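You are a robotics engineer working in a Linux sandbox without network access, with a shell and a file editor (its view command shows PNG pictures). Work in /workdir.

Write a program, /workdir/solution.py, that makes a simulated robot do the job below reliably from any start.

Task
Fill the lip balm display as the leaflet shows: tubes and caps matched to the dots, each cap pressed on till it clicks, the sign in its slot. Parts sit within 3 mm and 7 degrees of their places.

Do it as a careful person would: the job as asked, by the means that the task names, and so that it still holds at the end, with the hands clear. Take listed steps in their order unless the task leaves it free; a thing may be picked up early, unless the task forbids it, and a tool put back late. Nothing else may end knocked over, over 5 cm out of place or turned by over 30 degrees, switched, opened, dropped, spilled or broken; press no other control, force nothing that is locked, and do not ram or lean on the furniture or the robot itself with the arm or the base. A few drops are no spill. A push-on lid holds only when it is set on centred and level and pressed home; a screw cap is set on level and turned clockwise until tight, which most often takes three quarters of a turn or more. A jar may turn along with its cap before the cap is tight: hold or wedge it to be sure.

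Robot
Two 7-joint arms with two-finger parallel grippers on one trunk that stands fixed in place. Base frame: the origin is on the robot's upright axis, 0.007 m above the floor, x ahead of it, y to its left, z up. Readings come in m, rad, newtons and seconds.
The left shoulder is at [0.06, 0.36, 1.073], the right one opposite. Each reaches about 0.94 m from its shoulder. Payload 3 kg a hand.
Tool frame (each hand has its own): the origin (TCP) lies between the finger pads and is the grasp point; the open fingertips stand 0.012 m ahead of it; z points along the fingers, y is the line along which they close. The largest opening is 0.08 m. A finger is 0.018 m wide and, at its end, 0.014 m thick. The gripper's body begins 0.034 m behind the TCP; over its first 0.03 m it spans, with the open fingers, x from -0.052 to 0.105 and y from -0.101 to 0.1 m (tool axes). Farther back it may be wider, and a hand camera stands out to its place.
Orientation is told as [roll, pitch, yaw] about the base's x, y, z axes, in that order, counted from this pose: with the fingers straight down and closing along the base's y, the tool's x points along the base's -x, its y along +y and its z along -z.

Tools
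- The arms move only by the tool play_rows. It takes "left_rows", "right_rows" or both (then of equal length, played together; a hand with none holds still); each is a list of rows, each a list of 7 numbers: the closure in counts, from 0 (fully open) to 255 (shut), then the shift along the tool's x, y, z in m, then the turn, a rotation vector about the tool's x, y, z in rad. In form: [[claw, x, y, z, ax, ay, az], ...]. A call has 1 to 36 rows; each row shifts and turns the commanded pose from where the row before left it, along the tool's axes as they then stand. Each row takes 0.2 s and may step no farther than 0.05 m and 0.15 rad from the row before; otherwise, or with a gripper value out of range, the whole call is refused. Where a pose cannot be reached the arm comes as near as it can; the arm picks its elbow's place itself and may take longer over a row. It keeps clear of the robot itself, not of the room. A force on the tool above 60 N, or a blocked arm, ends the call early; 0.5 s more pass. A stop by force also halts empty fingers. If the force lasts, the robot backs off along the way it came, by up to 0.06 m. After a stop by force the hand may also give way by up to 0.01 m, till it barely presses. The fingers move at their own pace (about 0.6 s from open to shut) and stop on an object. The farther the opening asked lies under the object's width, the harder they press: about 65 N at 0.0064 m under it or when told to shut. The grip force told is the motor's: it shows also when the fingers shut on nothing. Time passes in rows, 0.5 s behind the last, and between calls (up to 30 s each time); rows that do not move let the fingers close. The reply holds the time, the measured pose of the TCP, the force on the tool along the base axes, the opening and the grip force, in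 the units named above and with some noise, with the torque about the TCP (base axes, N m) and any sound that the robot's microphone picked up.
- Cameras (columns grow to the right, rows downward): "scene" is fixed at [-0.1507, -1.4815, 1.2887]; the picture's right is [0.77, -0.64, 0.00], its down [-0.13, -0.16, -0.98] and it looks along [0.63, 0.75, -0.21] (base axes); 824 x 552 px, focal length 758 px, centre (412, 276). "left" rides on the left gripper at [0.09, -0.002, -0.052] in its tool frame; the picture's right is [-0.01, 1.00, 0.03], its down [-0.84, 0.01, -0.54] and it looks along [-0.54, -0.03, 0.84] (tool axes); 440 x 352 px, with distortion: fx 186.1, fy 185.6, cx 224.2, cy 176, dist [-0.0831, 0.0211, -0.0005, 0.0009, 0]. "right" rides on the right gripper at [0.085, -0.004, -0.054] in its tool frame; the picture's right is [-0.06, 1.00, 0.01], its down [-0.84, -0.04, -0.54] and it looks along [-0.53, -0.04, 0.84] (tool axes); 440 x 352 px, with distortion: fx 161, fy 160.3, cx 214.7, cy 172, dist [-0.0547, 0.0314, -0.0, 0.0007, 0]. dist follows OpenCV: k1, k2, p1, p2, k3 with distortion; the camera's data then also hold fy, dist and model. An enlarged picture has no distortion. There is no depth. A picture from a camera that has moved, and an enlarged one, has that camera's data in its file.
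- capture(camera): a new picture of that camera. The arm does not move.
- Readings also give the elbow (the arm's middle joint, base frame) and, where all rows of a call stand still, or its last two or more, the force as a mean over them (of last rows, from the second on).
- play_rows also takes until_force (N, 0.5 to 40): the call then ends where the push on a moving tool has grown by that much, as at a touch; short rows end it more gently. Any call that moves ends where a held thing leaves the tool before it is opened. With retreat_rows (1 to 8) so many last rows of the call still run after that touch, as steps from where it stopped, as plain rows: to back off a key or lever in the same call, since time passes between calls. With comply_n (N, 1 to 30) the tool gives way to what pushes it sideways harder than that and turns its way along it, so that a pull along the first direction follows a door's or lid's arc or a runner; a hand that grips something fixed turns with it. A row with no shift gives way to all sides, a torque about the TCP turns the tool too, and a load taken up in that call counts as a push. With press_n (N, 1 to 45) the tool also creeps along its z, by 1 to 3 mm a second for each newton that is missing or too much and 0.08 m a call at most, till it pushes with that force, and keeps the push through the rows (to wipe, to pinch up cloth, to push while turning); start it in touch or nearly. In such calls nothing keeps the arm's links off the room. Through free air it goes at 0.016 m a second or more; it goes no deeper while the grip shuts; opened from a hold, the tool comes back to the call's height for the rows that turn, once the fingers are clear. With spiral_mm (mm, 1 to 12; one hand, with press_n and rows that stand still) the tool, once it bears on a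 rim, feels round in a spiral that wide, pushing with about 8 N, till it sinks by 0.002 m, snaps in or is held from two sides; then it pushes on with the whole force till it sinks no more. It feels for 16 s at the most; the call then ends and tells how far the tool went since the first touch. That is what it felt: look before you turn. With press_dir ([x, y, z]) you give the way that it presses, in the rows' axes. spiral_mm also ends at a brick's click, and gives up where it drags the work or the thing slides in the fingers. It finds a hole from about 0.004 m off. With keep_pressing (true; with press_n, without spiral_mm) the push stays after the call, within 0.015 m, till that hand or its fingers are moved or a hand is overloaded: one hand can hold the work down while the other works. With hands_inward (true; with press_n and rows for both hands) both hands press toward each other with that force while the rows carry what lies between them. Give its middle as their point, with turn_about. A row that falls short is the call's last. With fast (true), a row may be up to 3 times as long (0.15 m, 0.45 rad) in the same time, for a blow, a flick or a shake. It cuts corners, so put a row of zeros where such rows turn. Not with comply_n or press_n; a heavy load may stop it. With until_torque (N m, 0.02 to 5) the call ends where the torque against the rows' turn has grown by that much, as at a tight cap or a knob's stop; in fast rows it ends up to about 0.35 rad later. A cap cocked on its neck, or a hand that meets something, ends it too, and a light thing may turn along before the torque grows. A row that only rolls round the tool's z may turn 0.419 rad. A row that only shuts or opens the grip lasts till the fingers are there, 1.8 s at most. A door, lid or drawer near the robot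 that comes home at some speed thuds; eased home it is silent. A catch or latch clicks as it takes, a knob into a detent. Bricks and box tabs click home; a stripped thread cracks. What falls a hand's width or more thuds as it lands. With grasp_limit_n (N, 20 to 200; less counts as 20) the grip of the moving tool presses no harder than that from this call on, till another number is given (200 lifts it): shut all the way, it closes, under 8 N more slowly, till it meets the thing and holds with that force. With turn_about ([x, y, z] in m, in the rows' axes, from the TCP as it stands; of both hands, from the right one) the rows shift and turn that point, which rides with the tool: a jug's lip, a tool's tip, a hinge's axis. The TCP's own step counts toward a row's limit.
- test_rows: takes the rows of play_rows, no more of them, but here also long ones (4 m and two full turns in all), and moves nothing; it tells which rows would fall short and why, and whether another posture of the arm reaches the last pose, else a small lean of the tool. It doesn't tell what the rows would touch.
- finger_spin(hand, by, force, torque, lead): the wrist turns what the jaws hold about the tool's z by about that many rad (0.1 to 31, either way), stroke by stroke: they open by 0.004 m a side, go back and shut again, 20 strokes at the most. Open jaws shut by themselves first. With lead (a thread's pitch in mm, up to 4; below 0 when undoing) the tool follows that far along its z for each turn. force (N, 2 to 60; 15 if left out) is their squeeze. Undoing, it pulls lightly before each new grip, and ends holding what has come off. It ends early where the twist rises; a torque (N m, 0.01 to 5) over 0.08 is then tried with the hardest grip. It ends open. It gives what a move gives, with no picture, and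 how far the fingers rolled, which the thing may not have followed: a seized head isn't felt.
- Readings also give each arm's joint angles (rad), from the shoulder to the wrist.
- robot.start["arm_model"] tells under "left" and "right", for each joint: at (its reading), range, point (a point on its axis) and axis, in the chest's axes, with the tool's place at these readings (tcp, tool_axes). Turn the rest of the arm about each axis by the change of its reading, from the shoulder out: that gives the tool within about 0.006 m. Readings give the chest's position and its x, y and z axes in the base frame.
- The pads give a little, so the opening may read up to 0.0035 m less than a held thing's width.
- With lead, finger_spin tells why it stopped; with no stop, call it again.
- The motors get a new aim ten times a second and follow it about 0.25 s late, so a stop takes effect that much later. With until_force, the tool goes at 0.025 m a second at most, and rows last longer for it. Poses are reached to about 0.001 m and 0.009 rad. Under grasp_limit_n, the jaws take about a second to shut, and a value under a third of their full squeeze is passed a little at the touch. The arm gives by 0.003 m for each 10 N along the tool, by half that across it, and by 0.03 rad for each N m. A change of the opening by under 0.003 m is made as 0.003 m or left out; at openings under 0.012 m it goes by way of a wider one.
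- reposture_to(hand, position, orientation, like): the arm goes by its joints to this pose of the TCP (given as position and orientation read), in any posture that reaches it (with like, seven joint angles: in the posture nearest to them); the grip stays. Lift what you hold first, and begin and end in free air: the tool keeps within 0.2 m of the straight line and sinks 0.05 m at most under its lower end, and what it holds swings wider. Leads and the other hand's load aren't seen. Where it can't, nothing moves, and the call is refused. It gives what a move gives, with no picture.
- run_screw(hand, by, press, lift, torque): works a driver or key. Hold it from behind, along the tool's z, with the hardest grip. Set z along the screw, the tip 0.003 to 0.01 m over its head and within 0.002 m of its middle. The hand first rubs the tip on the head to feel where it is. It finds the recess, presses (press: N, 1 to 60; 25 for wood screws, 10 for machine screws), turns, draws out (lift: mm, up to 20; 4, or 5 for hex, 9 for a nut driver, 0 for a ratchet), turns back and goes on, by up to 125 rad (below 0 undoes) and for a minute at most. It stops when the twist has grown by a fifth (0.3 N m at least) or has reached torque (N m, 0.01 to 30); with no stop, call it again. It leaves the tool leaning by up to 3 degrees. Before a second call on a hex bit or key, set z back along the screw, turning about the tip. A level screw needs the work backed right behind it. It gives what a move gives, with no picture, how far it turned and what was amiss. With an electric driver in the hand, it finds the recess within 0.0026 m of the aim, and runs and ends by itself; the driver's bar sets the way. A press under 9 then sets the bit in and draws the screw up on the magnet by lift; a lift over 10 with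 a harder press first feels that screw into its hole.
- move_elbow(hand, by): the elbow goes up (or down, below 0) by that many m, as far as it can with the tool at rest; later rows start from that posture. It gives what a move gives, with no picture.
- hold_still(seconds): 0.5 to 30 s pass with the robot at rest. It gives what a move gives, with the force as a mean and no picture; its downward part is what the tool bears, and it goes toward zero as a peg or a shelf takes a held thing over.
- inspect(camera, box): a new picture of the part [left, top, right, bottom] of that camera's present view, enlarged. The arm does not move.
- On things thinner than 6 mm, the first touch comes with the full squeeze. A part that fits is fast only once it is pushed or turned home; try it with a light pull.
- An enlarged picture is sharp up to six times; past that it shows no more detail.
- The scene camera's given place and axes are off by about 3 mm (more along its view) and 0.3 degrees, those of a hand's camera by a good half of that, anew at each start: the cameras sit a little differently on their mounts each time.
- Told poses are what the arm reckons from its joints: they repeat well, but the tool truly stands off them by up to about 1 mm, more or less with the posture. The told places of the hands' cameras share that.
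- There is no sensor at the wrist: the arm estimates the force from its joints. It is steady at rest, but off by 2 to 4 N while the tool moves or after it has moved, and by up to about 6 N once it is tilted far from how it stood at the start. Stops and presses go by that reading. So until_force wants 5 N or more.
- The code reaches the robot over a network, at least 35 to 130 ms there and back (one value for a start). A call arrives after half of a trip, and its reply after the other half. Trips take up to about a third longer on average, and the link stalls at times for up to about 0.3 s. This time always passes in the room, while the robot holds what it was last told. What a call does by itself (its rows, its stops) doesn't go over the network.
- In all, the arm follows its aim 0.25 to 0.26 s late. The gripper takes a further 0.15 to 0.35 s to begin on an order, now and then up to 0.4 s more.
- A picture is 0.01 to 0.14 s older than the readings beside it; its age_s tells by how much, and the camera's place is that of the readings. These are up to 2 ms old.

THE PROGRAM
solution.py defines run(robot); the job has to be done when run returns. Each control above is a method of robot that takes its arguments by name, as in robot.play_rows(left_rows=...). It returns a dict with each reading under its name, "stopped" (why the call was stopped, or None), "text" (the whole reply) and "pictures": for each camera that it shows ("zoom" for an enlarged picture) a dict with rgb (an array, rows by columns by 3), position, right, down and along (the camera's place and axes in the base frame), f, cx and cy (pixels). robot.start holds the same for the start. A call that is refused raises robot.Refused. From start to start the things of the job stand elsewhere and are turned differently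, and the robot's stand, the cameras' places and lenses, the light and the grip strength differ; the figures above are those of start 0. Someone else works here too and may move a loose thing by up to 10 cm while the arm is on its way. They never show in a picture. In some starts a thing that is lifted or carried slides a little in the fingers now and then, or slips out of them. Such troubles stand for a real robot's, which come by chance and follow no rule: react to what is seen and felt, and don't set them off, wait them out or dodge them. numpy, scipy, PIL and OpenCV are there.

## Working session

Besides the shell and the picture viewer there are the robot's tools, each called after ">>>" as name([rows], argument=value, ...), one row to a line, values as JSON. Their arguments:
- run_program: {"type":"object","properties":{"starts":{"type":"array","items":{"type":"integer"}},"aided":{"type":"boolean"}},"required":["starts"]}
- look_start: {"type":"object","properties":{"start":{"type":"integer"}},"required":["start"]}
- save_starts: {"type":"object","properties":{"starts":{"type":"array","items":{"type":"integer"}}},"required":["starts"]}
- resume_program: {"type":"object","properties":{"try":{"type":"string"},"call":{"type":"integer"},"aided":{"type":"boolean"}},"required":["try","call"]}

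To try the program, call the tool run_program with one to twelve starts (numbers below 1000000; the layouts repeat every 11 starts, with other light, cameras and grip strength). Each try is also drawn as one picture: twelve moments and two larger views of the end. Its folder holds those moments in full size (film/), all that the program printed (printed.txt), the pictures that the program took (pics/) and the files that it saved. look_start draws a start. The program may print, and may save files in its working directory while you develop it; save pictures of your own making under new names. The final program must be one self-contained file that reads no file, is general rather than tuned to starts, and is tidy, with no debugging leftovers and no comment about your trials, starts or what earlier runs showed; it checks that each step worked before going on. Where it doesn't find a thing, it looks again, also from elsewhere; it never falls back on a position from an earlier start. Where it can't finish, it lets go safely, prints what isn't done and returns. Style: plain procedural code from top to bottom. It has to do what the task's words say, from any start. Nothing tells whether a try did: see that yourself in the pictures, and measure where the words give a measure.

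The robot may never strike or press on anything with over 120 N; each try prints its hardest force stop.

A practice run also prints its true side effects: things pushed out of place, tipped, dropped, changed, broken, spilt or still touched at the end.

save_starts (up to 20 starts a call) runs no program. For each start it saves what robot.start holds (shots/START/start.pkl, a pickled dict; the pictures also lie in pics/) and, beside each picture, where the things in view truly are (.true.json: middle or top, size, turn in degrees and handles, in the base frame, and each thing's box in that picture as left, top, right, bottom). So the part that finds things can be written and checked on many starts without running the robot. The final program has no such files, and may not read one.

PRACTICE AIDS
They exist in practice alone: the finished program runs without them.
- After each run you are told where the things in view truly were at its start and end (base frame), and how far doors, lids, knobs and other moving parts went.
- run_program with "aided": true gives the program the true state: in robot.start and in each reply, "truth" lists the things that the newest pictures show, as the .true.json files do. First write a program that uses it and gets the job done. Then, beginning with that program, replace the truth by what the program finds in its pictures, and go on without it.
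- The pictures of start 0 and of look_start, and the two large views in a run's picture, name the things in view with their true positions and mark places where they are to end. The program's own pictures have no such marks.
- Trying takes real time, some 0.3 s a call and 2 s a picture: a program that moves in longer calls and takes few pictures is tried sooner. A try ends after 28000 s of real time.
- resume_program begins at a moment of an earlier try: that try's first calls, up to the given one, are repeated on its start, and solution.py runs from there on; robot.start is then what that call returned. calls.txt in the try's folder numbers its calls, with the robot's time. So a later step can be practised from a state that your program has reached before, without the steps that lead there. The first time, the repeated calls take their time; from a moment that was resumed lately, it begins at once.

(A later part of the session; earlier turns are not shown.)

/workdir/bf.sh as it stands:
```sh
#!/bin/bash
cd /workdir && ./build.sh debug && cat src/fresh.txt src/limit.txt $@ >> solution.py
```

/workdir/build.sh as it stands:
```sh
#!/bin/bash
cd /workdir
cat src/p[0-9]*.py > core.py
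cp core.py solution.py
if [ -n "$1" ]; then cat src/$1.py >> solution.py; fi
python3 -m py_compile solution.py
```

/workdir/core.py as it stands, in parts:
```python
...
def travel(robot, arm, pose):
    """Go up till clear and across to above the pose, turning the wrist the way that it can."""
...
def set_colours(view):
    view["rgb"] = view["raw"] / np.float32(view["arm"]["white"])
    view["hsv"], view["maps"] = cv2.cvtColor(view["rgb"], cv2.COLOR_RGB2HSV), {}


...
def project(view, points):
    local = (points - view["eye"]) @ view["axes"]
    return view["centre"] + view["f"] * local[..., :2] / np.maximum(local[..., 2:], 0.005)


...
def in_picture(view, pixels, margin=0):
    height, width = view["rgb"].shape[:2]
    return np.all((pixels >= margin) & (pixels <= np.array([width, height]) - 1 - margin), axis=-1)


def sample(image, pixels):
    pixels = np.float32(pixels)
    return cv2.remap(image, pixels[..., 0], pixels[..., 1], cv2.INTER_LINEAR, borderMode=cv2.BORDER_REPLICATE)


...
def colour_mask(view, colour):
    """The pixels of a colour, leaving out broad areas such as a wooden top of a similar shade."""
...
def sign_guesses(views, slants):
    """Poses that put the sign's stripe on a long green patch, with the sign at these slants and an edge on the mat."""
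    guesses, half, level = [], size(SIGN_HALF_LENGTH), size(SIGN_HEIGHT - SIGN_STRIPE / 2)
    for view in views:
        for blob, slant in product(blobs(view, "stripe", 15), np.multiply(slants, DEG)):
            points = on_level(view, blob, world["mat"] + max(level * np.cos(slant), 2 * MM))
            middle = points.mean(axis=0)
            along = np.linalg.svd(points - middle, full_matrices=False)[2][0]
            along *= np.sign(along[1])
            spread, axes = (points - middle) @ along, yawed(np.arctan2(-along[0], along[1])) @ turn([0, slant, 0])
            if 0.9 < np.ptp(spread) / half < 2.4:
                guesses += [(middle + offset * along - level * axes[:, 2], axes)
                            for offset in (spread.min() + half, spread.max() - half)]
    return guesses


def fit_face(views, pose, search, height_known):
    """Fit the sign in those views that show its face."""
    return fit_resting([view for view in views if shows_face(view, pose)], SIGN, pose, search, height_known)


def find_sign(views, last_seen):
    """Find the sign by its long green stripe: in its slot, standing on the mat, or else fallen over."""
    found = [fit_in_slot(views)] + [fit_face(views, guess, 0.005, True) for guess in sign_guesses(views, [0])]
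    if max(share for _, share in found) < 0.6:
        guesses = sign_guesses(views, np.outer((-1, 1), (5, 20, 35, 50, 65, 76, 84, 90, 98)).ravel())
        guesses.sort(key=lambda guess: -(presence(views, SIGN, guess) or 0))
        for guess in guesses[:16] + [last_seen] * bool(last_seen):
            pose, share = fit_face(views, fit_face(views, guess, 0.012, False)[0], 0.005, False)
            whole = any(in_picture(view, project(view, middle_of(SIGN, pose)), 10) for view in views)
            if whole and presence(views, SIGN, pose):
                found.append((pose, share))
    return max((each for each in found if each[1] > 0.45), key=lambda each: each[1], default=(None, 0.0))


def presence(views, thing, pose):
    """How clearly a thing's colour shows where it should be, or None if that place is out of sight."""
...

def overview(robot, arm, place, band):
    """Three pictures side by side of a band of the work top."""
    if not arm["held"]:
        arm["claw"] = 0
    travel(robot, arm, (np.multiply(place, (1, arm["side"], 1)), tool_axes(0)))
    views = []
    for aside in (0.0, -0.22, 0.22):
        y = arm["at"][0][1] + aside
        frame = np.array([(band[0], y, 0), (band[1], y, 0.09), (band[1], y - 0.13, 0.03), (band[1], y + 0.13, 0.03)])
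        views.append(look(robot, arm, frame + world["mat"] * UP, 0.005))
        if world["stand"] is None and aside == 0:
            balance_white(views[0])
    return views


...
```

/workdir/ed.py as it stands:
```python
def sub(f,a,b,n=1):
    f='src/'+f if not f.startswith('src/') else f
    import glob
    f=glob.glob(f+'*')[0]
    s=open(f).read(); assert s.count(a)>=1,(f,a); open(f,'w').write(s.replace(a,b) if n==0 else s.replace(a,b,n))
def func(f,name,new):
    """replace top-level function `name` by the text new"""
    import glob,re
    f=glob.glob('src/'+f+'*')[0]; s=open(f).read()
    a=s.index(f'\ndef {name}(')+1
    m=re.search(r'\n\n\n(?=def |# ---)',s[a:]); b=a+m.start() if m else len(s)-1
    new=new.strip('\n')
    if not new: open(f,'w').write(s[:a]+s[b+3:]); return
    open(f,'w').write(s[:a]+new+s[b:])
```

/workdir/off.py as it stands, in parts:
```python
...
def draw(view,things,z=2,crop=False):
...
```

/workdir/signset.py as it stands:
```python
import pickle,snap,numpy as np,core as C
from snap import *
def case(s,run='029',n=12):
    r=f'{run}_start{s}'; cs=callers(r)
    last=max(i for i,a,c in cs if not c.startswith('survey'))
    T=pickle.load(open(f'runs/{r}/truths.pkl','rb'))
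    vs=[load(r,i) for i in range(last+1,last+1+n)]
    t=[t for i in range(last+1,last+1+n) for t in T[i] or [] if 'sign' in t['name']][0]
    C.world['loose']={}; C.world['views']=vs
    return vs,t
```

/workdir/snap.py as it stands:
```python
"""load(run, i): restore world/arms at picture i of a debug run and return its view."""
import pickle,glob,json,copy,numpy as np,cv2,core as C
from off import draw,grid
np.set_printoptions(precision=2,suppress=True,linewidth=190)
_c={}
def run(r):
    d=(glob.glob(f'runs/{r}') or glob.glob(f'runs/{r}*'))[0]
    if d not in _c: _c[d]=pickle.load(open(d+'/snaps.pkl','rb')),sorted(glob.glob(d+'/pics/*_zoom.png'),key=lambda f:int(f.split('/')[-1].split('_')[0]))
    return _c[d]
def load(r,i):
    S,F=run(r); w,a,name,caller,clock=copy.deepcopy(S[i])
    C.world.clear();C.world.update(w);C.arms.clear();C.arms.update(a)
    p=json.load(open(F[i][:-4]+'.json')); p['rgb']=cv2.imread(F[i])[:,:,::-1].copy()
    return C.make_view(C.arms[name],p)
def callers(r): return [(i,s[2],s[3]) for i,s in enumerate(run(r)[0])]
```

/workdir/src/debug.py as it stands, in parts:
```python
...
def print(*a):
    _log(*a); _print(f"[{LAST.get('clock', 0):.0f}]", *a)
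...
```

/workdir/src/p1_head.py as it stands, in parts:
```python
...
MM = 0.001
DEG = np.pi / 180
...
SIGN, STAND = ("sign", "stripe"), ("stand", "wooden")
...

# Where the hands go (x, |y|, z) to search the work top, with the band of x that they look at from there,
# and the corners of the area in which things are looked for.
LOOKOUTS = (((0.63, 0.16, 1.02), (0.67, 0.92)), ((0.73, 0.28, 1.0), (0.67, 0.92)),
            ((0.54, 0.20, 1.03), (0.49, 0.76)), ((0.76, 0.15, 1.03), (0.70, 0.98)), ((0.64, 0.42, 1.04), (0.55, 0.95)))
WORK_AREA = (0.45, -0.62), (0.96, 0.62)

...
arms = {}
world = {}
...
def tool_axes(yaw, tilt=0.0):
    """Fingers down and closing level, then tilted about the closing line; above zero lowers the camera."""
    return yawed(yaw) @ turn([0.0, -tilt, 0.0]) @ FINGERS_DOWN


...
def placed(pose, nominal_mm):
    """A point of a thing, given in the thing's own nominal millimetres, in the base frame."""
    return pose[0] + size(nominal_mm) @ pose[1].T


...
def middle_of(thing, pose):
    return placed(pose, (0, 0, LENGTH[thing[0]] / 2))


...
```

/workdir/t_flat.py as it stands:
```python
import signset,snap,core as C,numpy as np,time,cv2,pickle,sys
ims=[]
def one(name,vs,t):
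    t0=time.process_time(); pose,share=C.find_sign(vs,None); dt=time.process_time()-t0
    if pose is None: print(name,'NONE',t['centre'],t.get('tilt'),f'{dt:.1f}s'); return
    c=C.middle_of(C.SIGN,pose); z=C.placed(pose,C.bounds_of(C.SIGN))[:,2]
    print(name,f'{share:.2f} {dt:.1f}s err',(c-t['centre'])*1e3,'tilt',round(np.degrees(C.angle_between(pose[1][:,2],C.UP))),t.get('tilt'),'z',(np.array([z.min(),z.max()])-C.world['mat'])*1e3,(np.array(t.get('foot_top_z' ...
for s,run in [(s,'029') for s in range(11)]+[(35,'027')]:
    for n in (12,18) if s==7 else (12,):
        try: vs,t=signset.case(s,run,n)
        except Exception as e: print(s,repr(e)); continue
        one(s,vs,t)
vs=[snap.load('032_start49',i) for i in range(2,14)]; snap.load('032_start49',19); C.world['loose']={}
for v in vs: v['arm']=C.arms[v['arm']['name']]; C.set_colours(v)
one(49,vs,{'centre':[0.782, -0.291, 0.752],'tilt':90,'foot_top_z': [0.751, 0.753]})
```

```bash
cd /workdir && cut -c1-260 runs/039_start55/log.txt | tail -n +2; grep -E "slide_fing" runs/039_start55/moves.txt | cut -c1-220 | head -50; cat > t_tmp.py <<'E'
import snap,core as C,numpy as np,cv2,pickle
r='039_start55'
vs=[snap.load(r,i) for i in range(2,14)]
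T=pickle.load(open('runs/'+r+'/truths.pkl','rb'))
for t in T[11] if isinstance(T[11],list) else T[11]['things']:
    if 'sign' in t['name']: print(t)
ims=[cv2.resize(np.clip(v['rgb'],0,255).astype(np.uint8)[:,:,::-1],(440,352)) for v in vs if v['arm']['name']=='right']
cv2.imwrite('v/a.png',np.vstack([np.hstack(ims[i:i+3]) for i in range(0,6,3)]))
E
python3 t_tmp.py
```

```text
[598] calibrate_camera #0 left [ 2.49 -0.99 -2.42]
[602] calibrate_camera #1 right [-2.32  1.16  2.08]
[612] find_things #13 0.00 views=12
[625] find_sign #19 0.67 [493.59 345.05 758.04] head=-105 slant=62 off=105,425
[625] find_sign #19 0.67 [493.59 345.05 758.04] head=-105 slant=62 off=105,425
[625] find_things #19 0.67 views=18
[625] find_clutter #19 1526
[625] survey #19 mat=0.7424 k=0.9770 stand=[765.98 -29.86 743.36] -22.4 loose=1 lying=[('sign', 'stripe')] errors=[(('sign', 'stripe'), 753.3)]
[625] plan_push #19 [493.59 345.05 758.04] head=-105 slant=62 off=105,425 cost=0.897 left p=[493.59 345.05 770.24] spin=-60 tilt=0 stretch=0.359 -> [518.97 269.19 770.24] expect [518.97 269.19 758.04] head=-105 slant=62 off=105,372
[648] Trouble: the fingertips did not come down where they should
[664] find_things #31 0.00 views=12
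[677] find_sign #37 0.69 [488.24 333.93 771.56] head=-109 slant=51 off=101,413
[677] find_sign #37 0.69 [488.24 333.93 771.56] head=-109 slant=51 off=101,413
[677] find_things #37 0.69 views=18
[677] find_clutter #37 1616
[677] survey #37 mat=0.7424 k=0.9770 stand=[765.89 -29.8  743.3 ] -22.4 loose=1 lying=[('sign', 'stripe')] errors=[(('sign', 'stripe'), 746.6)]
[677] plan_push #37 [488.24 333.93 771.56] head=-109 slant=51 off=101,413 cost=0.874 left p=[488.24 333.93 783.76] spin=-60 tilt=0 stretch=0.351 -> [514.65 258.42 783.76] expect [514.65 258.42 771.56] head=-109 slant=51 off=101,361
[700] Trouble: the fingertips did not come down where they should
[715] find_things #49 0.00 views=12
[728] find_sign #55 0.71 [487.63 333.84 771.69] head=-109 slant=52 off=101,413
[728] find_sign #55 0.71 [487.63 333.84 771.69] head=-109 slant=52 off=101,413
[728] find_things #55 0.71 views=18
[728] find_clutter #55 1625
[728] survey #55 mat=0.7424 k=0.9770 stand=[765.68 -29.86 743.59] -22.3 loose=1 lying=[('sign', 'stripe')] errors=[(('sign', 'stripe'), 746.8)]
[728] plan_push #55 [487.63 333.84 771.69] head=-109 slant=52 off=101,413 cost=0.874 left p=[487.63 333.84 783.89] spin=-60 tilt=0 stretch=0.350 -> [514.09 258.34 783.89] expect [514.09 258.34 771.69] head=-109 slant=52 off=101,360
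[751] Trouble: the fingertips did not come down where they should
[755] real 152 cpu 50 pictures 56
[645.4] recover_sign>slide_fingertips>move l at=[493.7 344.9 795.4] miss=[ 0.11 -0.15  0.16] [-0.  -0.2  0.1] F=[-1.2  0.9  1. ] T=[-0.12 -0.11  0.  ] w=0.8 g=0.0 q=[ 0.25  0.29 -0.18  2.6   0.2   0.26 -1.16] ["left join
[648.0] recover_sign>slide_fingertips>lower_till_touch l at=[493.6 344.7 758. ] miss=[ 0.01 -0.35 -0.24] [ 0.  -0.1  0. ] F=[-1.2  1.4  1.1] T=[-0.23 -0.14  0.05] w=0.8 g=0.0 q=[ 0.19  0.41 -0.1   2.56  0.26  0.17 -1.2 ]
[697.2] recover_sign>slide_fingertips>move l at=[488.6 333.6 808.6] miss=[ 0.36 -0.33 -0.16] [0.  0.  0.1] F=[-1.4  0.9  1. ] T=[-0.11 -0.1  -0.12] w=0.0 g=32.8 q=[ 0.32  0.24 -0.22  2.62  0.19  0.29 -1.12] ["left joints
[699.7] recover_sign>slide_fingertips>lower_till_touch l at=[488.6 333.3 771.7] miss=[ 0.36 -0.63 -0.06] [0.  0.  0.1] F=[-0.9  1.2  1.6] T=[-0.14 -0.05 -0.02] w=0.0 g=32.9 q=[ 0.29  0.37 -0.17  2.59  0.3   0.2  -1.21] [
[748.7] recover_sign>slide_fingertips>move l at=[487.3 334.2 808.7] miss=[-0.33  0.36 -0.19] [0.1 0.1 0. ] F=[0.  1.1 0.4] T=[-0.12  0.03  0.05] w=0.0 g=35.3 q=[ 0.42  0.25 -0.31  2.62  0.26  0.3  -1.17] ["left joints al
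[751.3] recover_sign>slide_fingertips>lower_till_touch l at=[488.2 334.2 772.2] miss=[0.57 0.36 0.31] [0.1 0.1 0. ] F=[-0.9  0.4  0.9] T=[-0.1  -0.09  0.15] w=0.0 g=36.0 q=[ 0.34  0.37 -0.21  2.58  0.35  0.21 -1.24] ["le
{'name': 'header sign', 'centre': [0.862, -0.312, 0.75], 'size': [0.136, 0.002, 0.086], 'yaw': 84.0, 'tilt': 112, 'foot_top_z': [0.733, 0.767]}
```

View /workdir/v/a.png

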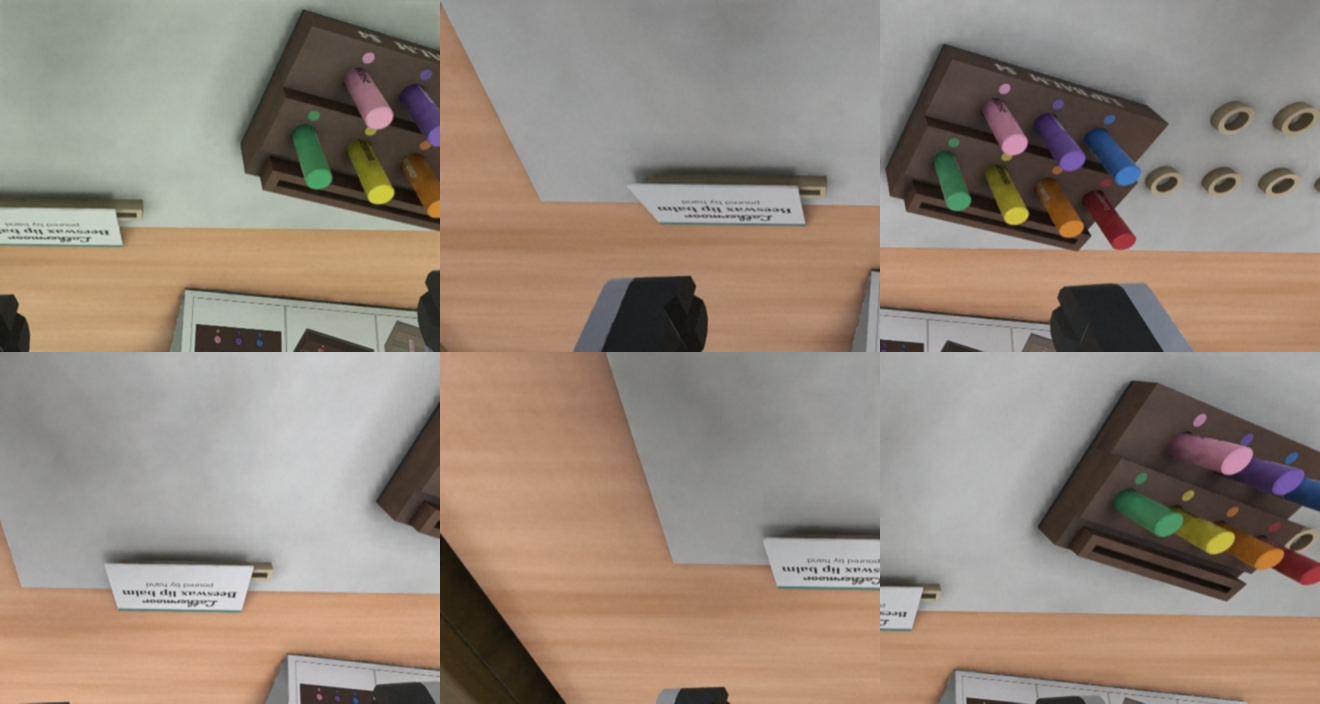

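```bash
cd /workdir && sed -n 396,412p runs/030_start55/calls.txt; cat runs/030_start55/printed.txt | head -3; echo; grep -n "sign" runs/027_start35/log.txt | head -5 | cut -c1-250; grep -E "pick_sign|carry_sign|hand_over" runs/027_start35/moves.txt | cut -c1-210 | head -20; echo;  sed -n 408,426p runs/030_start49/calls.txt; cat > t_tmp.py <<'E'
import snap,core as C,numpy as np,cv2,pickle
r='039_start55'
vs=[snap.load(r,i) for i in range(14,20)]
snap.load(r,20); p=C.world['loose'][C.SIGN]
ims=[cv2.resize(snap.draw(v,{C.SIGN:p}),(440,352)) for v in vs]
cv2.imwrite('v/a.png',np.vstack([np.hstack(ims[i:i+3]) for i in range(0,6,3)]))
E
python3 t_tmp.py
```

```text
396 571.4 s play_rows
397 572.5 s play_rows
398 574.7 s play_rows
399 578.0 s play_rows
400 578.1 s inspect
401 579.8 s play_rows
402 579.9 s inspect
403 580.9 s play_rows
404 582.8 s play_rows
405 584.6 s play_rows
406 585.8 s play_rows
407 586.9 s play_rows
408 589.1 s play_rows
409 590.5 s play_rows
410 594.7 s play_rows
411 597.6 s play_rows
412 598.8 s play_rows
Trouble: the purple cap is no longer between the fingers
Trouble: the sign is no longer between the fingers
Trouble: not found: sign

138:[595] plan_sign #104 cost=7.3 right p=[ 863.77 -365.97  823.43] spin=86 tilt=16 stretch=0.677 [-36.58   0.    82.64] slot=(np.float64(2.293511974315236), 0.05235987755982989)
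139:[611] pick_sign #106 [(0.0026, array([ 1.5,  0.2, -0.3]))]
141:[613] Trouble: the sign is no longer between the fingers
148:[662] Trouble: not found: sign
155:[718] Trouble: not found: sign
[601.2] pick_sign>approach>move r at=[ 864.  -366.   853.2] miss=[ 0.23 -0.03 -0.23] [-0.2 -0.5  0.5] F=[-1.2 -0.1 -0.2] T=[-0.01 -0.13 -0.08] w=34.1 g=0.2 q=[-0.27  1.01  0.35  1.19 -0.17  0.76 -1.5 ] ["right 
[602.3] pick_sign>approach r at=[ 864.  -366.2  850.2] miss=[-0.24 -0.19  0.77] [-0.2 -0.5  0.4] F=[-0.6  0.2  0.7] T=[ 0.01 -0.15 -0.11] w=34.1 g=0.0 q=[-0.26  1.02  0.35  1.18 -0.17  0.76 -1.5 ] ["right joint
[604.4] pick_sign>approach>lower_till_touch r at=[ 864.4 -365.9  823.1] miss=[ 0.4   0.3  -0.47] [-0.2 -0.5  0.4] F=[ 1.4  0.2 -0.7] T=[-0.12  0.06 -0.15] w=34.1 g=0.0 q=[-0.26  1.07  0.34  1.16 -0.18  0.73 -1.
[606.0] pick_sign>grip>set_fingers r at=[ 861.9 -365.7  822.6] miss=[-2.5  0.2 -0.5] [-0.   0.7  0.1] F=[-7.  -0.2  1.7] T=[-0.02  0.56 -0.32] w=3.9 g=28.6 q=[-0.26  1.07  0.34  1.16 -0.17  0.75 -1.5 ] ["right 
[607.2] pick_sign>grip>set_fingers r at=[ 861.8 -365.6  822.6] miss=[-2.6  0.3 -0.5] [-0.   0.7  0.1] F=[-7.2 -0.2  1.6] T=[-0.02  0.58 -0.31] w=3.9 g=28.7 q=[-0.25  1.07  0.34  1.16 -0.17  0.75 -1.5 ] ["right 
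[608.4] pick_sign>grip>set_fingers r at=[ 861.7 -365.6  822.6] miss=[-2.7  0.3 -0.5] [-0.   0.7  0.1] F=[-7.4 -0.2  1.7] T=[ 0.02  0.58 -0.32] w=3.9 g=28.8 q=[-0.25  1.07  0.34  1.16 -0.17  0.75 -1.5 ] ["right 
[610.6] work_on>pick_sign r at=[ 864.1 -365.8  841.2] miss=[-0.3  0.1  0.1] [-0.2 -0.5  0.4] F=[ 1.5  0.2 -0.3] T=[-0.18  0.12 -0.33] w=2.6 g=29.0 q=[-0.26  1.03  0.35  1.18 -0.17  0.75 -1.51] ["right joints al

408 645.3 s play_rows
409 646.8 s play_rows
410 648.0 s play_rows
411 649.3 s play_rows
412 651.3 s play_rows
413 655.6 s play_rows
414 656.9 s play_rows
415 657.0 s inspect
416 658.6 s play_rows
417 658.8 s inspect
418 659.8 s play_rows
419 661.8 s play_rows
420 663.4 s play_rows
421 664.7 s play_rows
422 665.9 s play_rows
423 668.1 s play_rows
424 670.8 s play_rows
425 675.7 s play_rows
426 679.3 s play_rows
```

View /workdir/v/a.png

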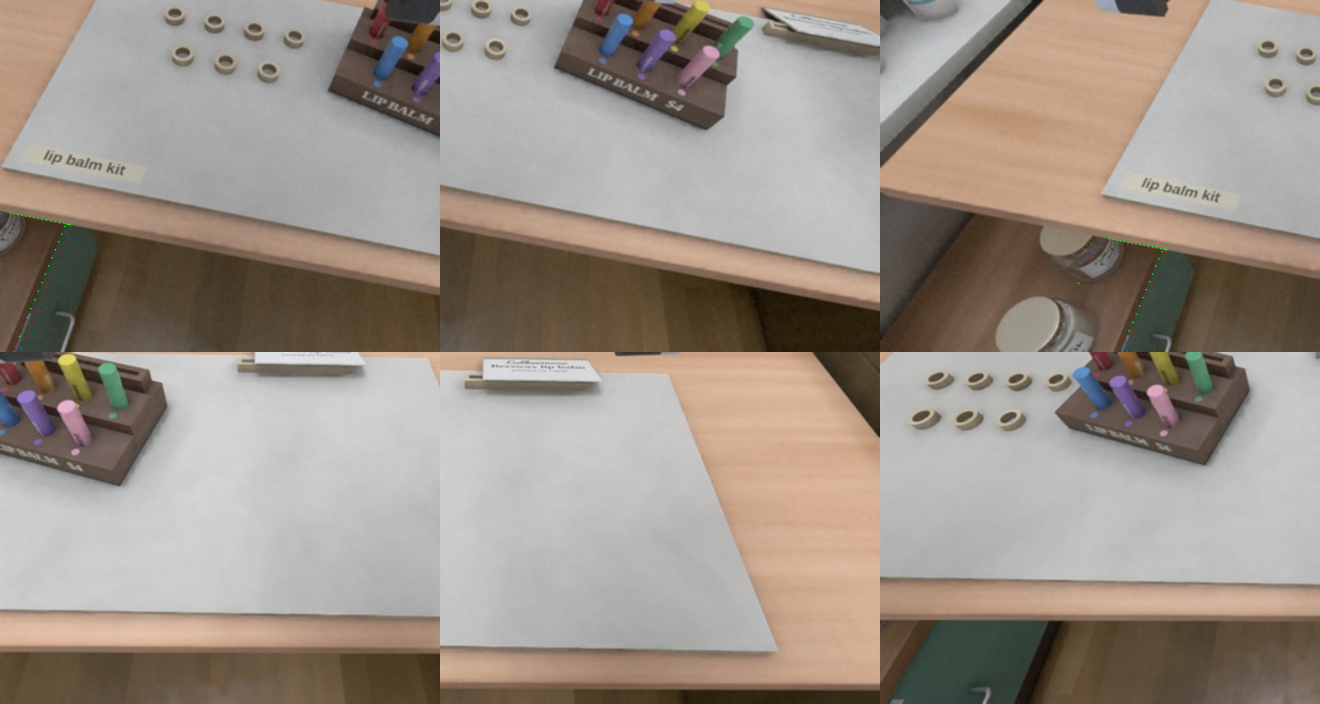

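```bash
cd /workdir && grep -H "no longer between" runs/02[0-8]_*/printed.txt runs/03[01]_*/printed.txt | grep -v "^runs/021" | sed 's/printed.txt//; s/Trouble: the//; s/is no longer between the fingers//'; ls -d runs/02[02-8]_* runs/03[01]_* | wc -l; grep -h -B1 "no longer between" runs/02[278]_*/log.txt | grep -v "^--" | cut -c1-220 | head -30
```

```text
runs/020_start10/:[71]  orange tube 
runs/020_start8/:[47] Trouble while drawing back: the red tube 
runs/022_start27/:[452]  purple tube 
runs/022_start28/:[855]  sign 
runs/022_start31/:[111]  yellow tube 
runs/022_start31/:[186]  green tube 
runs/027_start35/:[141]  green tube 
runs/027_start35/:[613]  sign 
runs/028_start37/:[129]  yellow tube 
runs/028_start39/:[470]  pink tube 
runs/028_start41/:[504]  purple cap 
runs/028_start41/:[544]  purple cap 
runs/028_start43/:[44]  red tube 
runs/030_start49/: sign 
runs/030_start55/: purple cap 
runs/030_start55/: sign 
runs/031_start49/:[389]  blue tube 
56
[452]    REPLY ['stopped in row 4 (left hand): the held thing left the tool; the commanded pose is now the measured one']
[452] Trouble: the purple tube is no longer between the fingers
[855]    REPLY ['heard: thud', 'stopped in row 8 (right hand): the held thing left the tool; the commanded pose is now the measured one']
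[855] Trouble: the sign is no longer between the fingers
[111]    REPLY ['heard: thud', 'stopped in row 16 (left hand): the held thing left the tool; the commanded pose is now the measured one']
[111] Trouble: the yellow tube is no longer between the fingers
[186]    REPLY ['stopped in row 8 (left hand): the held thing left the tool; the commanded pose is now the measured one']
[186] Trouble: the green tube is no longer between the fingers
[141]    REPLY ['stopped in row 13 (left hand): the held thing left the tool; the commanded pose is now the measured one']
[141] Trouble: the green tube is no longer between the fingers
[613]    REPLY ['heard: thud', 'stopped in row 7 (right hand): the held thing left the tool; the commanded pose is now the measured one']
[613] Trouble: the sign is no longer between the fingers
[129]    REPLY ['stopped in row 4 (left hand): the held thing left the tool; the commanded pose is now the measured one']
[129] Trouble: the yellow tube is no longer between the fingers
[470]    REPLY ['stopped in row 9 (left hand): the held thing left the tool; the commanded pose is now the measured one']
[470] Trouble: the pink tube is no longer between the fingers
[504]    REPLY ['stopped in row 7 (right hand): the held thing left the tool; the commanded pose is now the measured one']
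[504] Trouble: the purple cap is no longer between the fingers
[544]    REPLY ['stopped in row 3 (right hand): the held thing left the tool; the commanded pose is now the measured one']
[544] Trouble: the purple cap is no longer between the fingers
[44]    REPLY ['stopped in row 14 (left hand): the held thing left the tool; the commanded pose is now the measured one']
[44] Trouble: the red tube is no longer between the fingers
```

```bash
cd /workdir && python3 - <<'E'
from ed import *
sub('p5',"""            whole = any(in_picture(view, project(view, middle_of(SIGN, pose)), 10) for view in views)
            if whole and presence(views, SIGN, pose):
""","""            if presence(views, SIGN, pose) and any(shows_pale_face(view, pose) for view in views):
""")
sub('p5',"""def find_sign(views, last_seen):""",'''def shows_pale_face(view, pose):
    """Whether most of the sign's face at this pose is in the picture, and pale there."""
    pixels = project(view, placed(pose, list(product([0], range(-60, 61, 10), range(5, 76, 10)))))
    return np.mean(in_picture(view, pixels) & (sample(view["hsv"], pixels[None])[0, :, 1] < 0.2)) > 0.6


def find_sign(views, last_seen):''')
sub('p5',"(5, 20, 35, 50, 65, 76, 84, 90, 98)","(5, 20, 35, 50, 65, 76, 84, 90, 98, 110)")
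sub('p5',"""world["mat"] + max(level * np.cos(slant), 2 * MM))""","""world["mat"] + max(level * np.cos(slant), -4 * MM))""")
sub('p1','''# Where the hands go (x, |y|, z) to search the work top, with the band of x that they look at from there,
# and the corners of the area in which things are looked for.
LOOKOUTS = (((0.63, 0.16, 1.02), (0.67, 0.92)), ((0.73, 0.28, 1.0), (0.67, 0.92)),
            ((0.54, 0.20, 1.03), (0.49, 0.76)), ((0.76, 0.15, 1.03), (0.70, 0.98)), ((0.64, 0.42, 1.04), (0.55, 0.95)))
''','''# Where the hands go (x, |y|, z) to search the work top, with the band of x that they look at from there
# and any turn and tilt in degrees, and the corners of the area in which things are looked for.
LOOKOUTS = (((0.63, 0.16, 1.02), (0.67, 0.92)), ((0.73, 0.28, 1.0), (0.67, 0.92)), ((0.54, 0.20, 1.03), (0.49, 0.76)),
            ((0.77, 0.20, 1.0), (0.76, 0.96), 170, -15), ((0.64, 0.42, 1.04), (0.55, 0.95)))
''')
sub('p5',"def overview(robot, arm, place, band):","def overview(robot, arm, place, band, spin=0, tilt=0):")
sub('p5',"""travel(robot, arm, (np.multiply(place, (1, arm["side"], 1)), tool_axes(0)))""","""travel(robot, arm, (np.multiply(place, (1, arm["side"], 1)), tool_axes(-arm["side"] * spin * DEG, tilt * DEG)))""")
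E
./bf.sh; python3 t_flat.py
```

```text
0 0.88 3.4s err [-1.66  0.66  1.24] tilt 108 108 z [-0.11 30.24] [-1.18 29.82]
1 0.82 4.4s err [ 0.26 -1.45  0.22] tilt 85 85 z [10.61 20.43] [ 9.3 21.3]
2 0.83 3.1s err [-1.54  0.15  0.1 ] tilt 16 15 z [  6.24 101.5 ] [  5.77 101.77]
3 0.91 4.6s err [-2.09 -0.1   2.45] tilt 112 112 z [ 1.38 33.66] [-0.93 31.07]
4 0.83 3.6s err [0.84 0.03 0.58] tilt 104 104 z [ 0.4  22.32] [-0.23 21.77]
5 0.85 5.4s err [-1.88 -0.55  0.84] tilt 74 74 z [ 0.12 37.7 ] [ 0.07 36.07]
6 0.83 5.6s err [-0.04 -0.2   0.1 ] tilt 85 85 z [12.1 22. ] [11.96 21.96]
7 NONE [0.635, -0.128, 0.743] 90 0.1s
7 0.84 5.2s err [-0.89  0.5   2.63] tilt 90 90 z [0.38 5.17] [-0.85  1.15]
8 0.87 3.5s err [-1.75  0.46  0.31] tilt 90 90 z [-0.25  2.23] [-0.32  1.68]
9 0.83 3.2s err [-2.19 -0.86  1.27] tilt 66 66 z [-6.85 46.4 ] [-9.5 46.5]
10 0.91 4.5s err [-0.79 -0.6  -0.43] tilt 69 70 z [-1.26 32.5 ] [ 0.05 32.05]
35 1.00 4.9s err [-0.    0.83 -0.75] tilt 107 106 z [-1.39 26.81] [-0.54 26.46]
49 0.97 4.3s err [-0.68 -2.17  0.  ] tilt 90 90 z [0.94 3.17] [1.05 3.05]
```

>>> resume_program(try="030_start55", call=410, aided=true)

```text
start 55: the program ran to its end; ended at 904 s after 133 calls; force stops 0; side effects: none; picture: runs/040_start55/film.png
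truly, at the start (base frame, m): lip balm display stand middle [0.767, -0.03, 0.771], turned -112.0 degrees; open lip balm tube middle [0.774, 0.243, 0.773], turned -137.0 degrees; open lip balm tube middle [0.762, 0.142, 0.773], turned -21.0 degrees; open lip balm tube middle [0.752, 0.208, 0.773], turned -92.0 degrees; open lip balm tube middle [0.822, 0.182, 0.773], turned -41.0 degrees; open lip balm tube middle [0.851, 0.2, 0.773], turned 37.0 degrees; open lip balm tube middle [0.821, 0.139, 0.773], turned 179.0 degrees; open lip balm tube middle [0.846, 0.29, 0.773], turned -151.0 degrees; header sign middle [0.831, -0.288, 0.785], turned 85.0 degrees; lip balm cap middle [0.778, -0.325, 0.752], turned -119.0 degrees; lip balm cap middle [0.763, -0.206, 0.752], turned -35.0 degrees; lip balm cap middle [0.713, -0.217, 0.752], turned 14.0 degrees; lip balm cap middle [0.74, -0.354, 0.752], turned -17.0 degrees; lip balm cap middle [0.777, -0.242, 0.752], turned 148.0 degrees; lip balm cap middle [0.698, -0.308, 0.752], turned -150.0 degrees; lip balm cap middle [0.693, -0.27, 0.752], turned -51.0 degrees
truly, at the end (base frame, m): lip balm display stand middle [0.767, -0.029, 0.771], turned -112.0 degrees; open lip balm tube middle [0.801, 0.027, 0.8], turned -87.0 degrees; open lip balm tube middle [0.785, -0.013, 0.8], turned -31.0 degrees; open lip balm tube middle [0.769, -0.053, 0.8], turned -103.0 degrees; open lip balm tube middle [0.752, -0.092, 0.8], turned -161.0 degrees; open lip balm tube middle [0.753, 0.023, 0.785], turned 27.0 degrees; open lip balm tube middle [0.737, -0.017, 0.785], turned -122.0 degrees; open lip balm tube middle [0.72, -0.056, 0.785], turned -101.0 degrees; header sign middle [0.862, -0.312, 0.75], turned 84.0 degrees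; lip balm cap middle [0.801, 0.027, 0.827], turned -130.0 degrees; lip balm cap middle [0.785, -0.013, 0.827], turned 65.0 degrees; lip balm cap middle [0.769, -0.053, 0.827], turned 25.0 degrees; lip balm cap middle [0.752, -0.092, 0.827], turned 3.0 degrees; lip balm cap middle [0.753, 0.023, 0.812], turned 158.0 degrees; lip balm cap middle [0.737, -0.017, 0.812], turned 146.0 degrees; lip balm cap middle [0.72, -0.056, 0.812], turned -91.0 degrees
[679] Trouble: not found: sign
[780] Trouble: not found: sign
[880] Trouble: not found: sign
```

```bash
cd /workdir && cat > t_tmp.py <<'E'
import snap,core as C,numpy as np,cv2,pickle
r='040_start55'
vs=[snap.load(r,i) for i in range(2,26)]; snap.load(r,26)
for v in vs: v['arm']=C.arms[v['arm']['name']]; C.set_colours(v)
g=C.sign_guesses(vs,[110]); print(len(g))
for x in g:
    m=C.middle_of(C.SIGN,x)
    if m[1]<-0.2:
        p=C.presence(vs,C.SIGN,x)
        pose,share=C.fit_face(vs, C.fit_face(vs, x, 0.012, False)[0], 0.005, False)
        print(m, p, C.middle_of(C.SIGN,pose)*1e3, share, C.presence(vs,C.SIGN,pose), [C.shows_pale_face(v,pose) for v in vs[-6:]])
ims=[cv2.resize(np.clip(v['rgb'],0,255).astype(np.uint8)[:,:,::-1],(440,352)) for v in vs[-6:]]
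ims+=[cv2.resize(cv2.cvtColor(C.colour_mask(v,'stripe')*255,cv2.COLOR_GRAY2BGR),(440,352)) for v in vs[-6:] if v['arm']['name']=='right']
cv2.imwrite('v/a.png',np.vstack([np.hstack(ims[i:i+3]) for i in range(0,9,3)]))
E
python3 t_tmp.py
```

```text
24
[ 0.8  -0.21  0.75] 0.013047629 [ 804.04 -201.44  754.62] 0.11188811188811189 0.011247267 [np.True_, np.False_, np.False_, np.False_, np.False_, np.False_]
[ 0.8  -0.2   0.75] 0.009712288 [ 798.49 -193.13  753.48] 0.11764705882352941 0.009516886 [np.True_, np.False_, np.False_, np.False_, np.False_, np.False_]
[ 0.83 -0.22  0.75] 0.00727251 [ 832.84 -217.8   746.81] 0.11264080100125157 0.0 [np.True_, np.False_, np.False_, np.False_, np.False_, np.False_]
[ 0.87 -0.28  0.75] 0.42833242 [ 866.83 -277.45  747.96] 0.2826086956521739 0.42794922 [np.True_, np.False_, np.False_, np.False_, np.False_, np.False_]
[ 0.86 -0.31  0.75] 0.53228366 [ 862.68 -312.81  748.3 ] 0.5765199161425576 0.528469 [np.True_, np.True_, np.False_, np.False_, np.False_, np.False_]
[ 0.86 -0.31  0.75] 0.5270867 [ 862.68 -312.82  748.29] 0.5786163522012578 0.5284894 [np.True_, np.True_, np.False_, np.False_, np.False_, np.False_]
[ 0.86 -0.34  0.75] 0.46737385 [ 859.33 -343.12  747.77] 0.2964509394572025 0.4666988 [np.False_, np.True_, np.False_, np.False_, np.False_, np.False_]
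```

View /workdir/v/a.png

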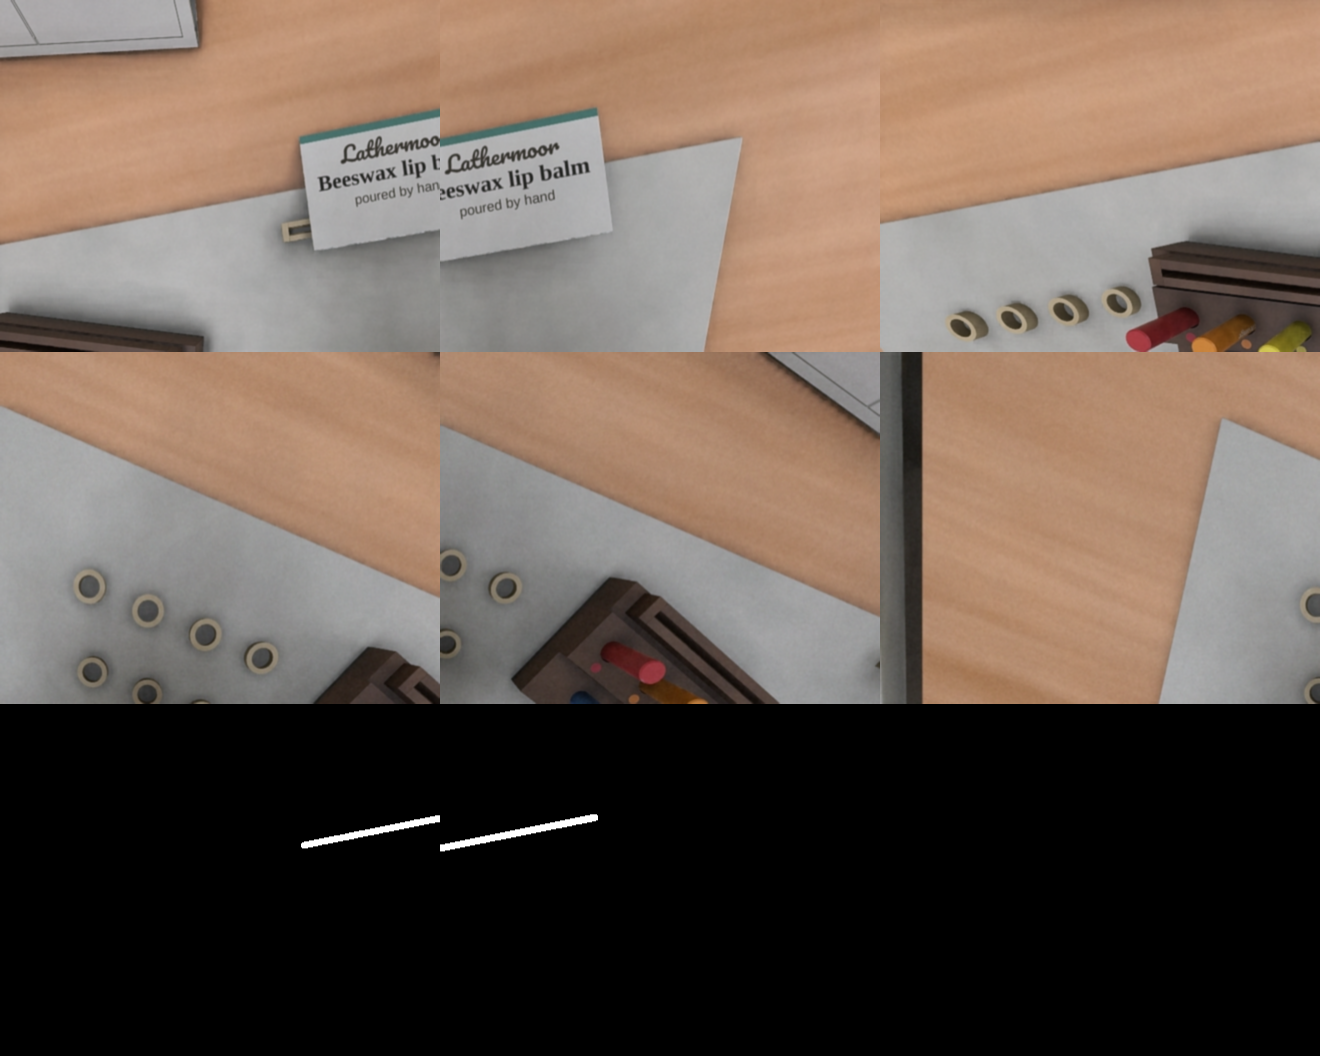

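```bash
cd /workdir && python3 - <<'E'
from ed import *
func('p5','shows_pale_face','''def has_pale_face(views, pose):
    """Whether some picture shows most of the sign's face at this pose, and shows it pale."""
    face = placed(pose, list(product([0], range(-60, 61, 10), range(5, 76, 10))))
    for view in views:
        pixels = project(view, face)
        if np.mean(in_picture(view, pixels) & (sample(view["hsv"], pixels[None])[0, :, 1] < 0.2)) > 0.6:
            return True
    return False''')
sub('p5',"any(shows_pale_face(view, pose) for view in views)","has_pale_face(views, pose)")
sub('p5',"""        guesses.sort(key=lambda guess: -(presence(views, SIGN, guess) or 0))""","""        guesses = sorted((guess for guess in guesses if has_pale_face(views, guess)),
                         key=lambda guess: -(presence(views, SIGN, guess) or 0))""")
E
./bf.sh; cat >> t_tmp.py <<'E'
p,s=C.find_sign(vs,None); print(C.middle_of(C.SIGN,p),s)
E
python3 t_tmp.py | tail -1; python3 t_flat.py | cut -c1-60
```

```text
24
0 0.88 3.4s err [-1.66  0.66  1.24] tilt 108 108 z [-0.11 30
1 0.82 4.4s err [ 0.26 -1.45  0.22] tilt 85 85 z [10.61 20.4
2 0.83 3.1s err [-1.54  0.15  0.1 ] tilt 16 15 z [  6.24 101
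3 0.91 4.5s err [-2.09 -0.1   2.45] tilt 112 112 z [ 1.38 33
4 0.83 3.6s err [0.84 0.03 0.58] tilt 104 104 z [ 0.4  22.32
5 0.85 5.3s err [-1.88 -0.55  0.84] tilt 74 74 z [ 0.12 37.7
6 0.83 5.3s err [-0.04 -0.2   0.1 ] tilt 85 85 z [12.1 22. ]
7 NONE [0.635, -0.128, 0.743] 90 0.1s
7 0.84 5.2s err [-0.89  0.5   2.63] tilt 90 90 z [0.38 5.17]
8 0.87 3.4s err [-1.75  0.46  0.31] tilt 90 90 z [-0.25  2.2
9 0.83 3.3s err [-2.19 -0.86  1.27] tilt 66 66 z [-6.85 46.4
10 0.91 4.8s err [-0.79 -0.6  -0.43] tilt 69 70 z [-1.26 32.
35 1.00 4.8s err [-0.    0.83 -0.75] tilt 107 106 z [-1.39 2
49 0.97 4.4s err [-0.68 -2.17  0.  ] tilt 90 90 z [0.94 3.17Traceback (most recent call last):
  File "/workdir/t_tmp.py", line 11, in <module>
    print(m, p, C.middle_of(C.SIGN,pose)*1e3, share, C.presence(vs,C.SIGN,pose), [C.shows_pale_face(v,pose) for v in vs[-6:]])
                                                                                  ^^^^^^^^^^^^^^^^^
AttributeError: module 'core' has no attribute 'shows_pale_face'. Did you mean: 'has_pale_face'?
```

>>> resume_program(try="030_start55", call=410, aided=true)

```text
start 55: the program ran to its end; ended at 1430 s after 439 calls; force stops 1, the hardest at 60 N; side effects: none; picture: runs/041_start55/film.png
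truly, at the start (base frame, m): lip balm display stand middle [0.767, -0.03, 0.771], turned -112.0 degrees; open lip balm tube middle [0.774, 0.243, 0.773], turned -137.0 degrees; open lip balm tube middle [0.762, 0.142, 0.773], turned -21.0 degrees; open lip balm tube middle [0.752, 0.208, 0.773], turned -92.0 degrees; open lip balm tube middle [0.822, 0.182, 0.773], turned -41.0 degrees; open lip balm tube middle [0.851, 0.2, 0.773], turned 37.0 degrees; open lip balm tube middle [0.821, 0.139, 0.773], turned 179.0 degrees; open lip balm tube middle [0.846, 0.29, 0.773], turned -151.0 degrees; header sign middle [0.831, -0.288, 0.785], turned 85.0 degrees; lip balm cap middle [0.778, -0.325, 0.752], turned -119.0 degrees; lip balm cap middle [0.763, -0.206, 0.752], turned -35.0 degrees; lip balm cap middle [0.713, -0.217, 0.752], turned 14.0 degrees; lip balm cap middle [0.74, -0.354, 0.752], turned -17.0 degrees; lip balm cap middle [0.777, -0.242, 0.752], turned 148.0 degrees; lip balm cap middle [0.698, -0.308, 0.752], turned -150.0 degrees; lip balm cap middle [0.693, -0.27, 0.752], turned -51.0 degrees
truly, at the end (base frame, m): lip balm display stand middle [0.775, -0.007, 0.771], turned -111.0 degrees; open lip balm tube middle [0.808, 0.049, 0.8], turned -87.0 degrees; open lip balm tube middle [0.792, 0.01, 0.8], turned -31.0 degrees; open lip balm tube middle [0.777, -0.03, 0.8], turned -102.0 degrees; open lip balm tube middle [0.761, -0.07, 0.8], turned -160.0 degrees; open lip balm tube middle [0.76, 0.045, 0.785], turned 28.0 degrees; open lip balm tube middle [0.745, 0.005, 0.785], turned -121.0 degrees; open lip balm tube middle [0.729, -0.034, 0.785], turned -100.0 degrees; header sign middle [0.818, -0.025, 0.825], turned -112.0 degrees;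 lip balm cap middle [0.808, 0.049, 0.827], turned -129.0 degrees; lip balm cap middle [0.792, 0.01, 0.827], turned 66.0 degrees; lip balm cap middle [0.777, -0.03, 0.827], turned 25.0 degrees; lip balm cap middle [0.761, -0.07, 0.827], turned 3.0 degrees; lip balm cap middle [0.76, 0.045, 0.812], turned 158.0 degrees; lip balm cap middle [0.745, 0.005, 0.812], turned 146.0 degrees; lip balm cap middle [0.729, -0.034, 0.812], turned -90.0 degrees
[854] Trouble: the sign is not under the hand
[886] Trouble: the sign is not under the hand
```

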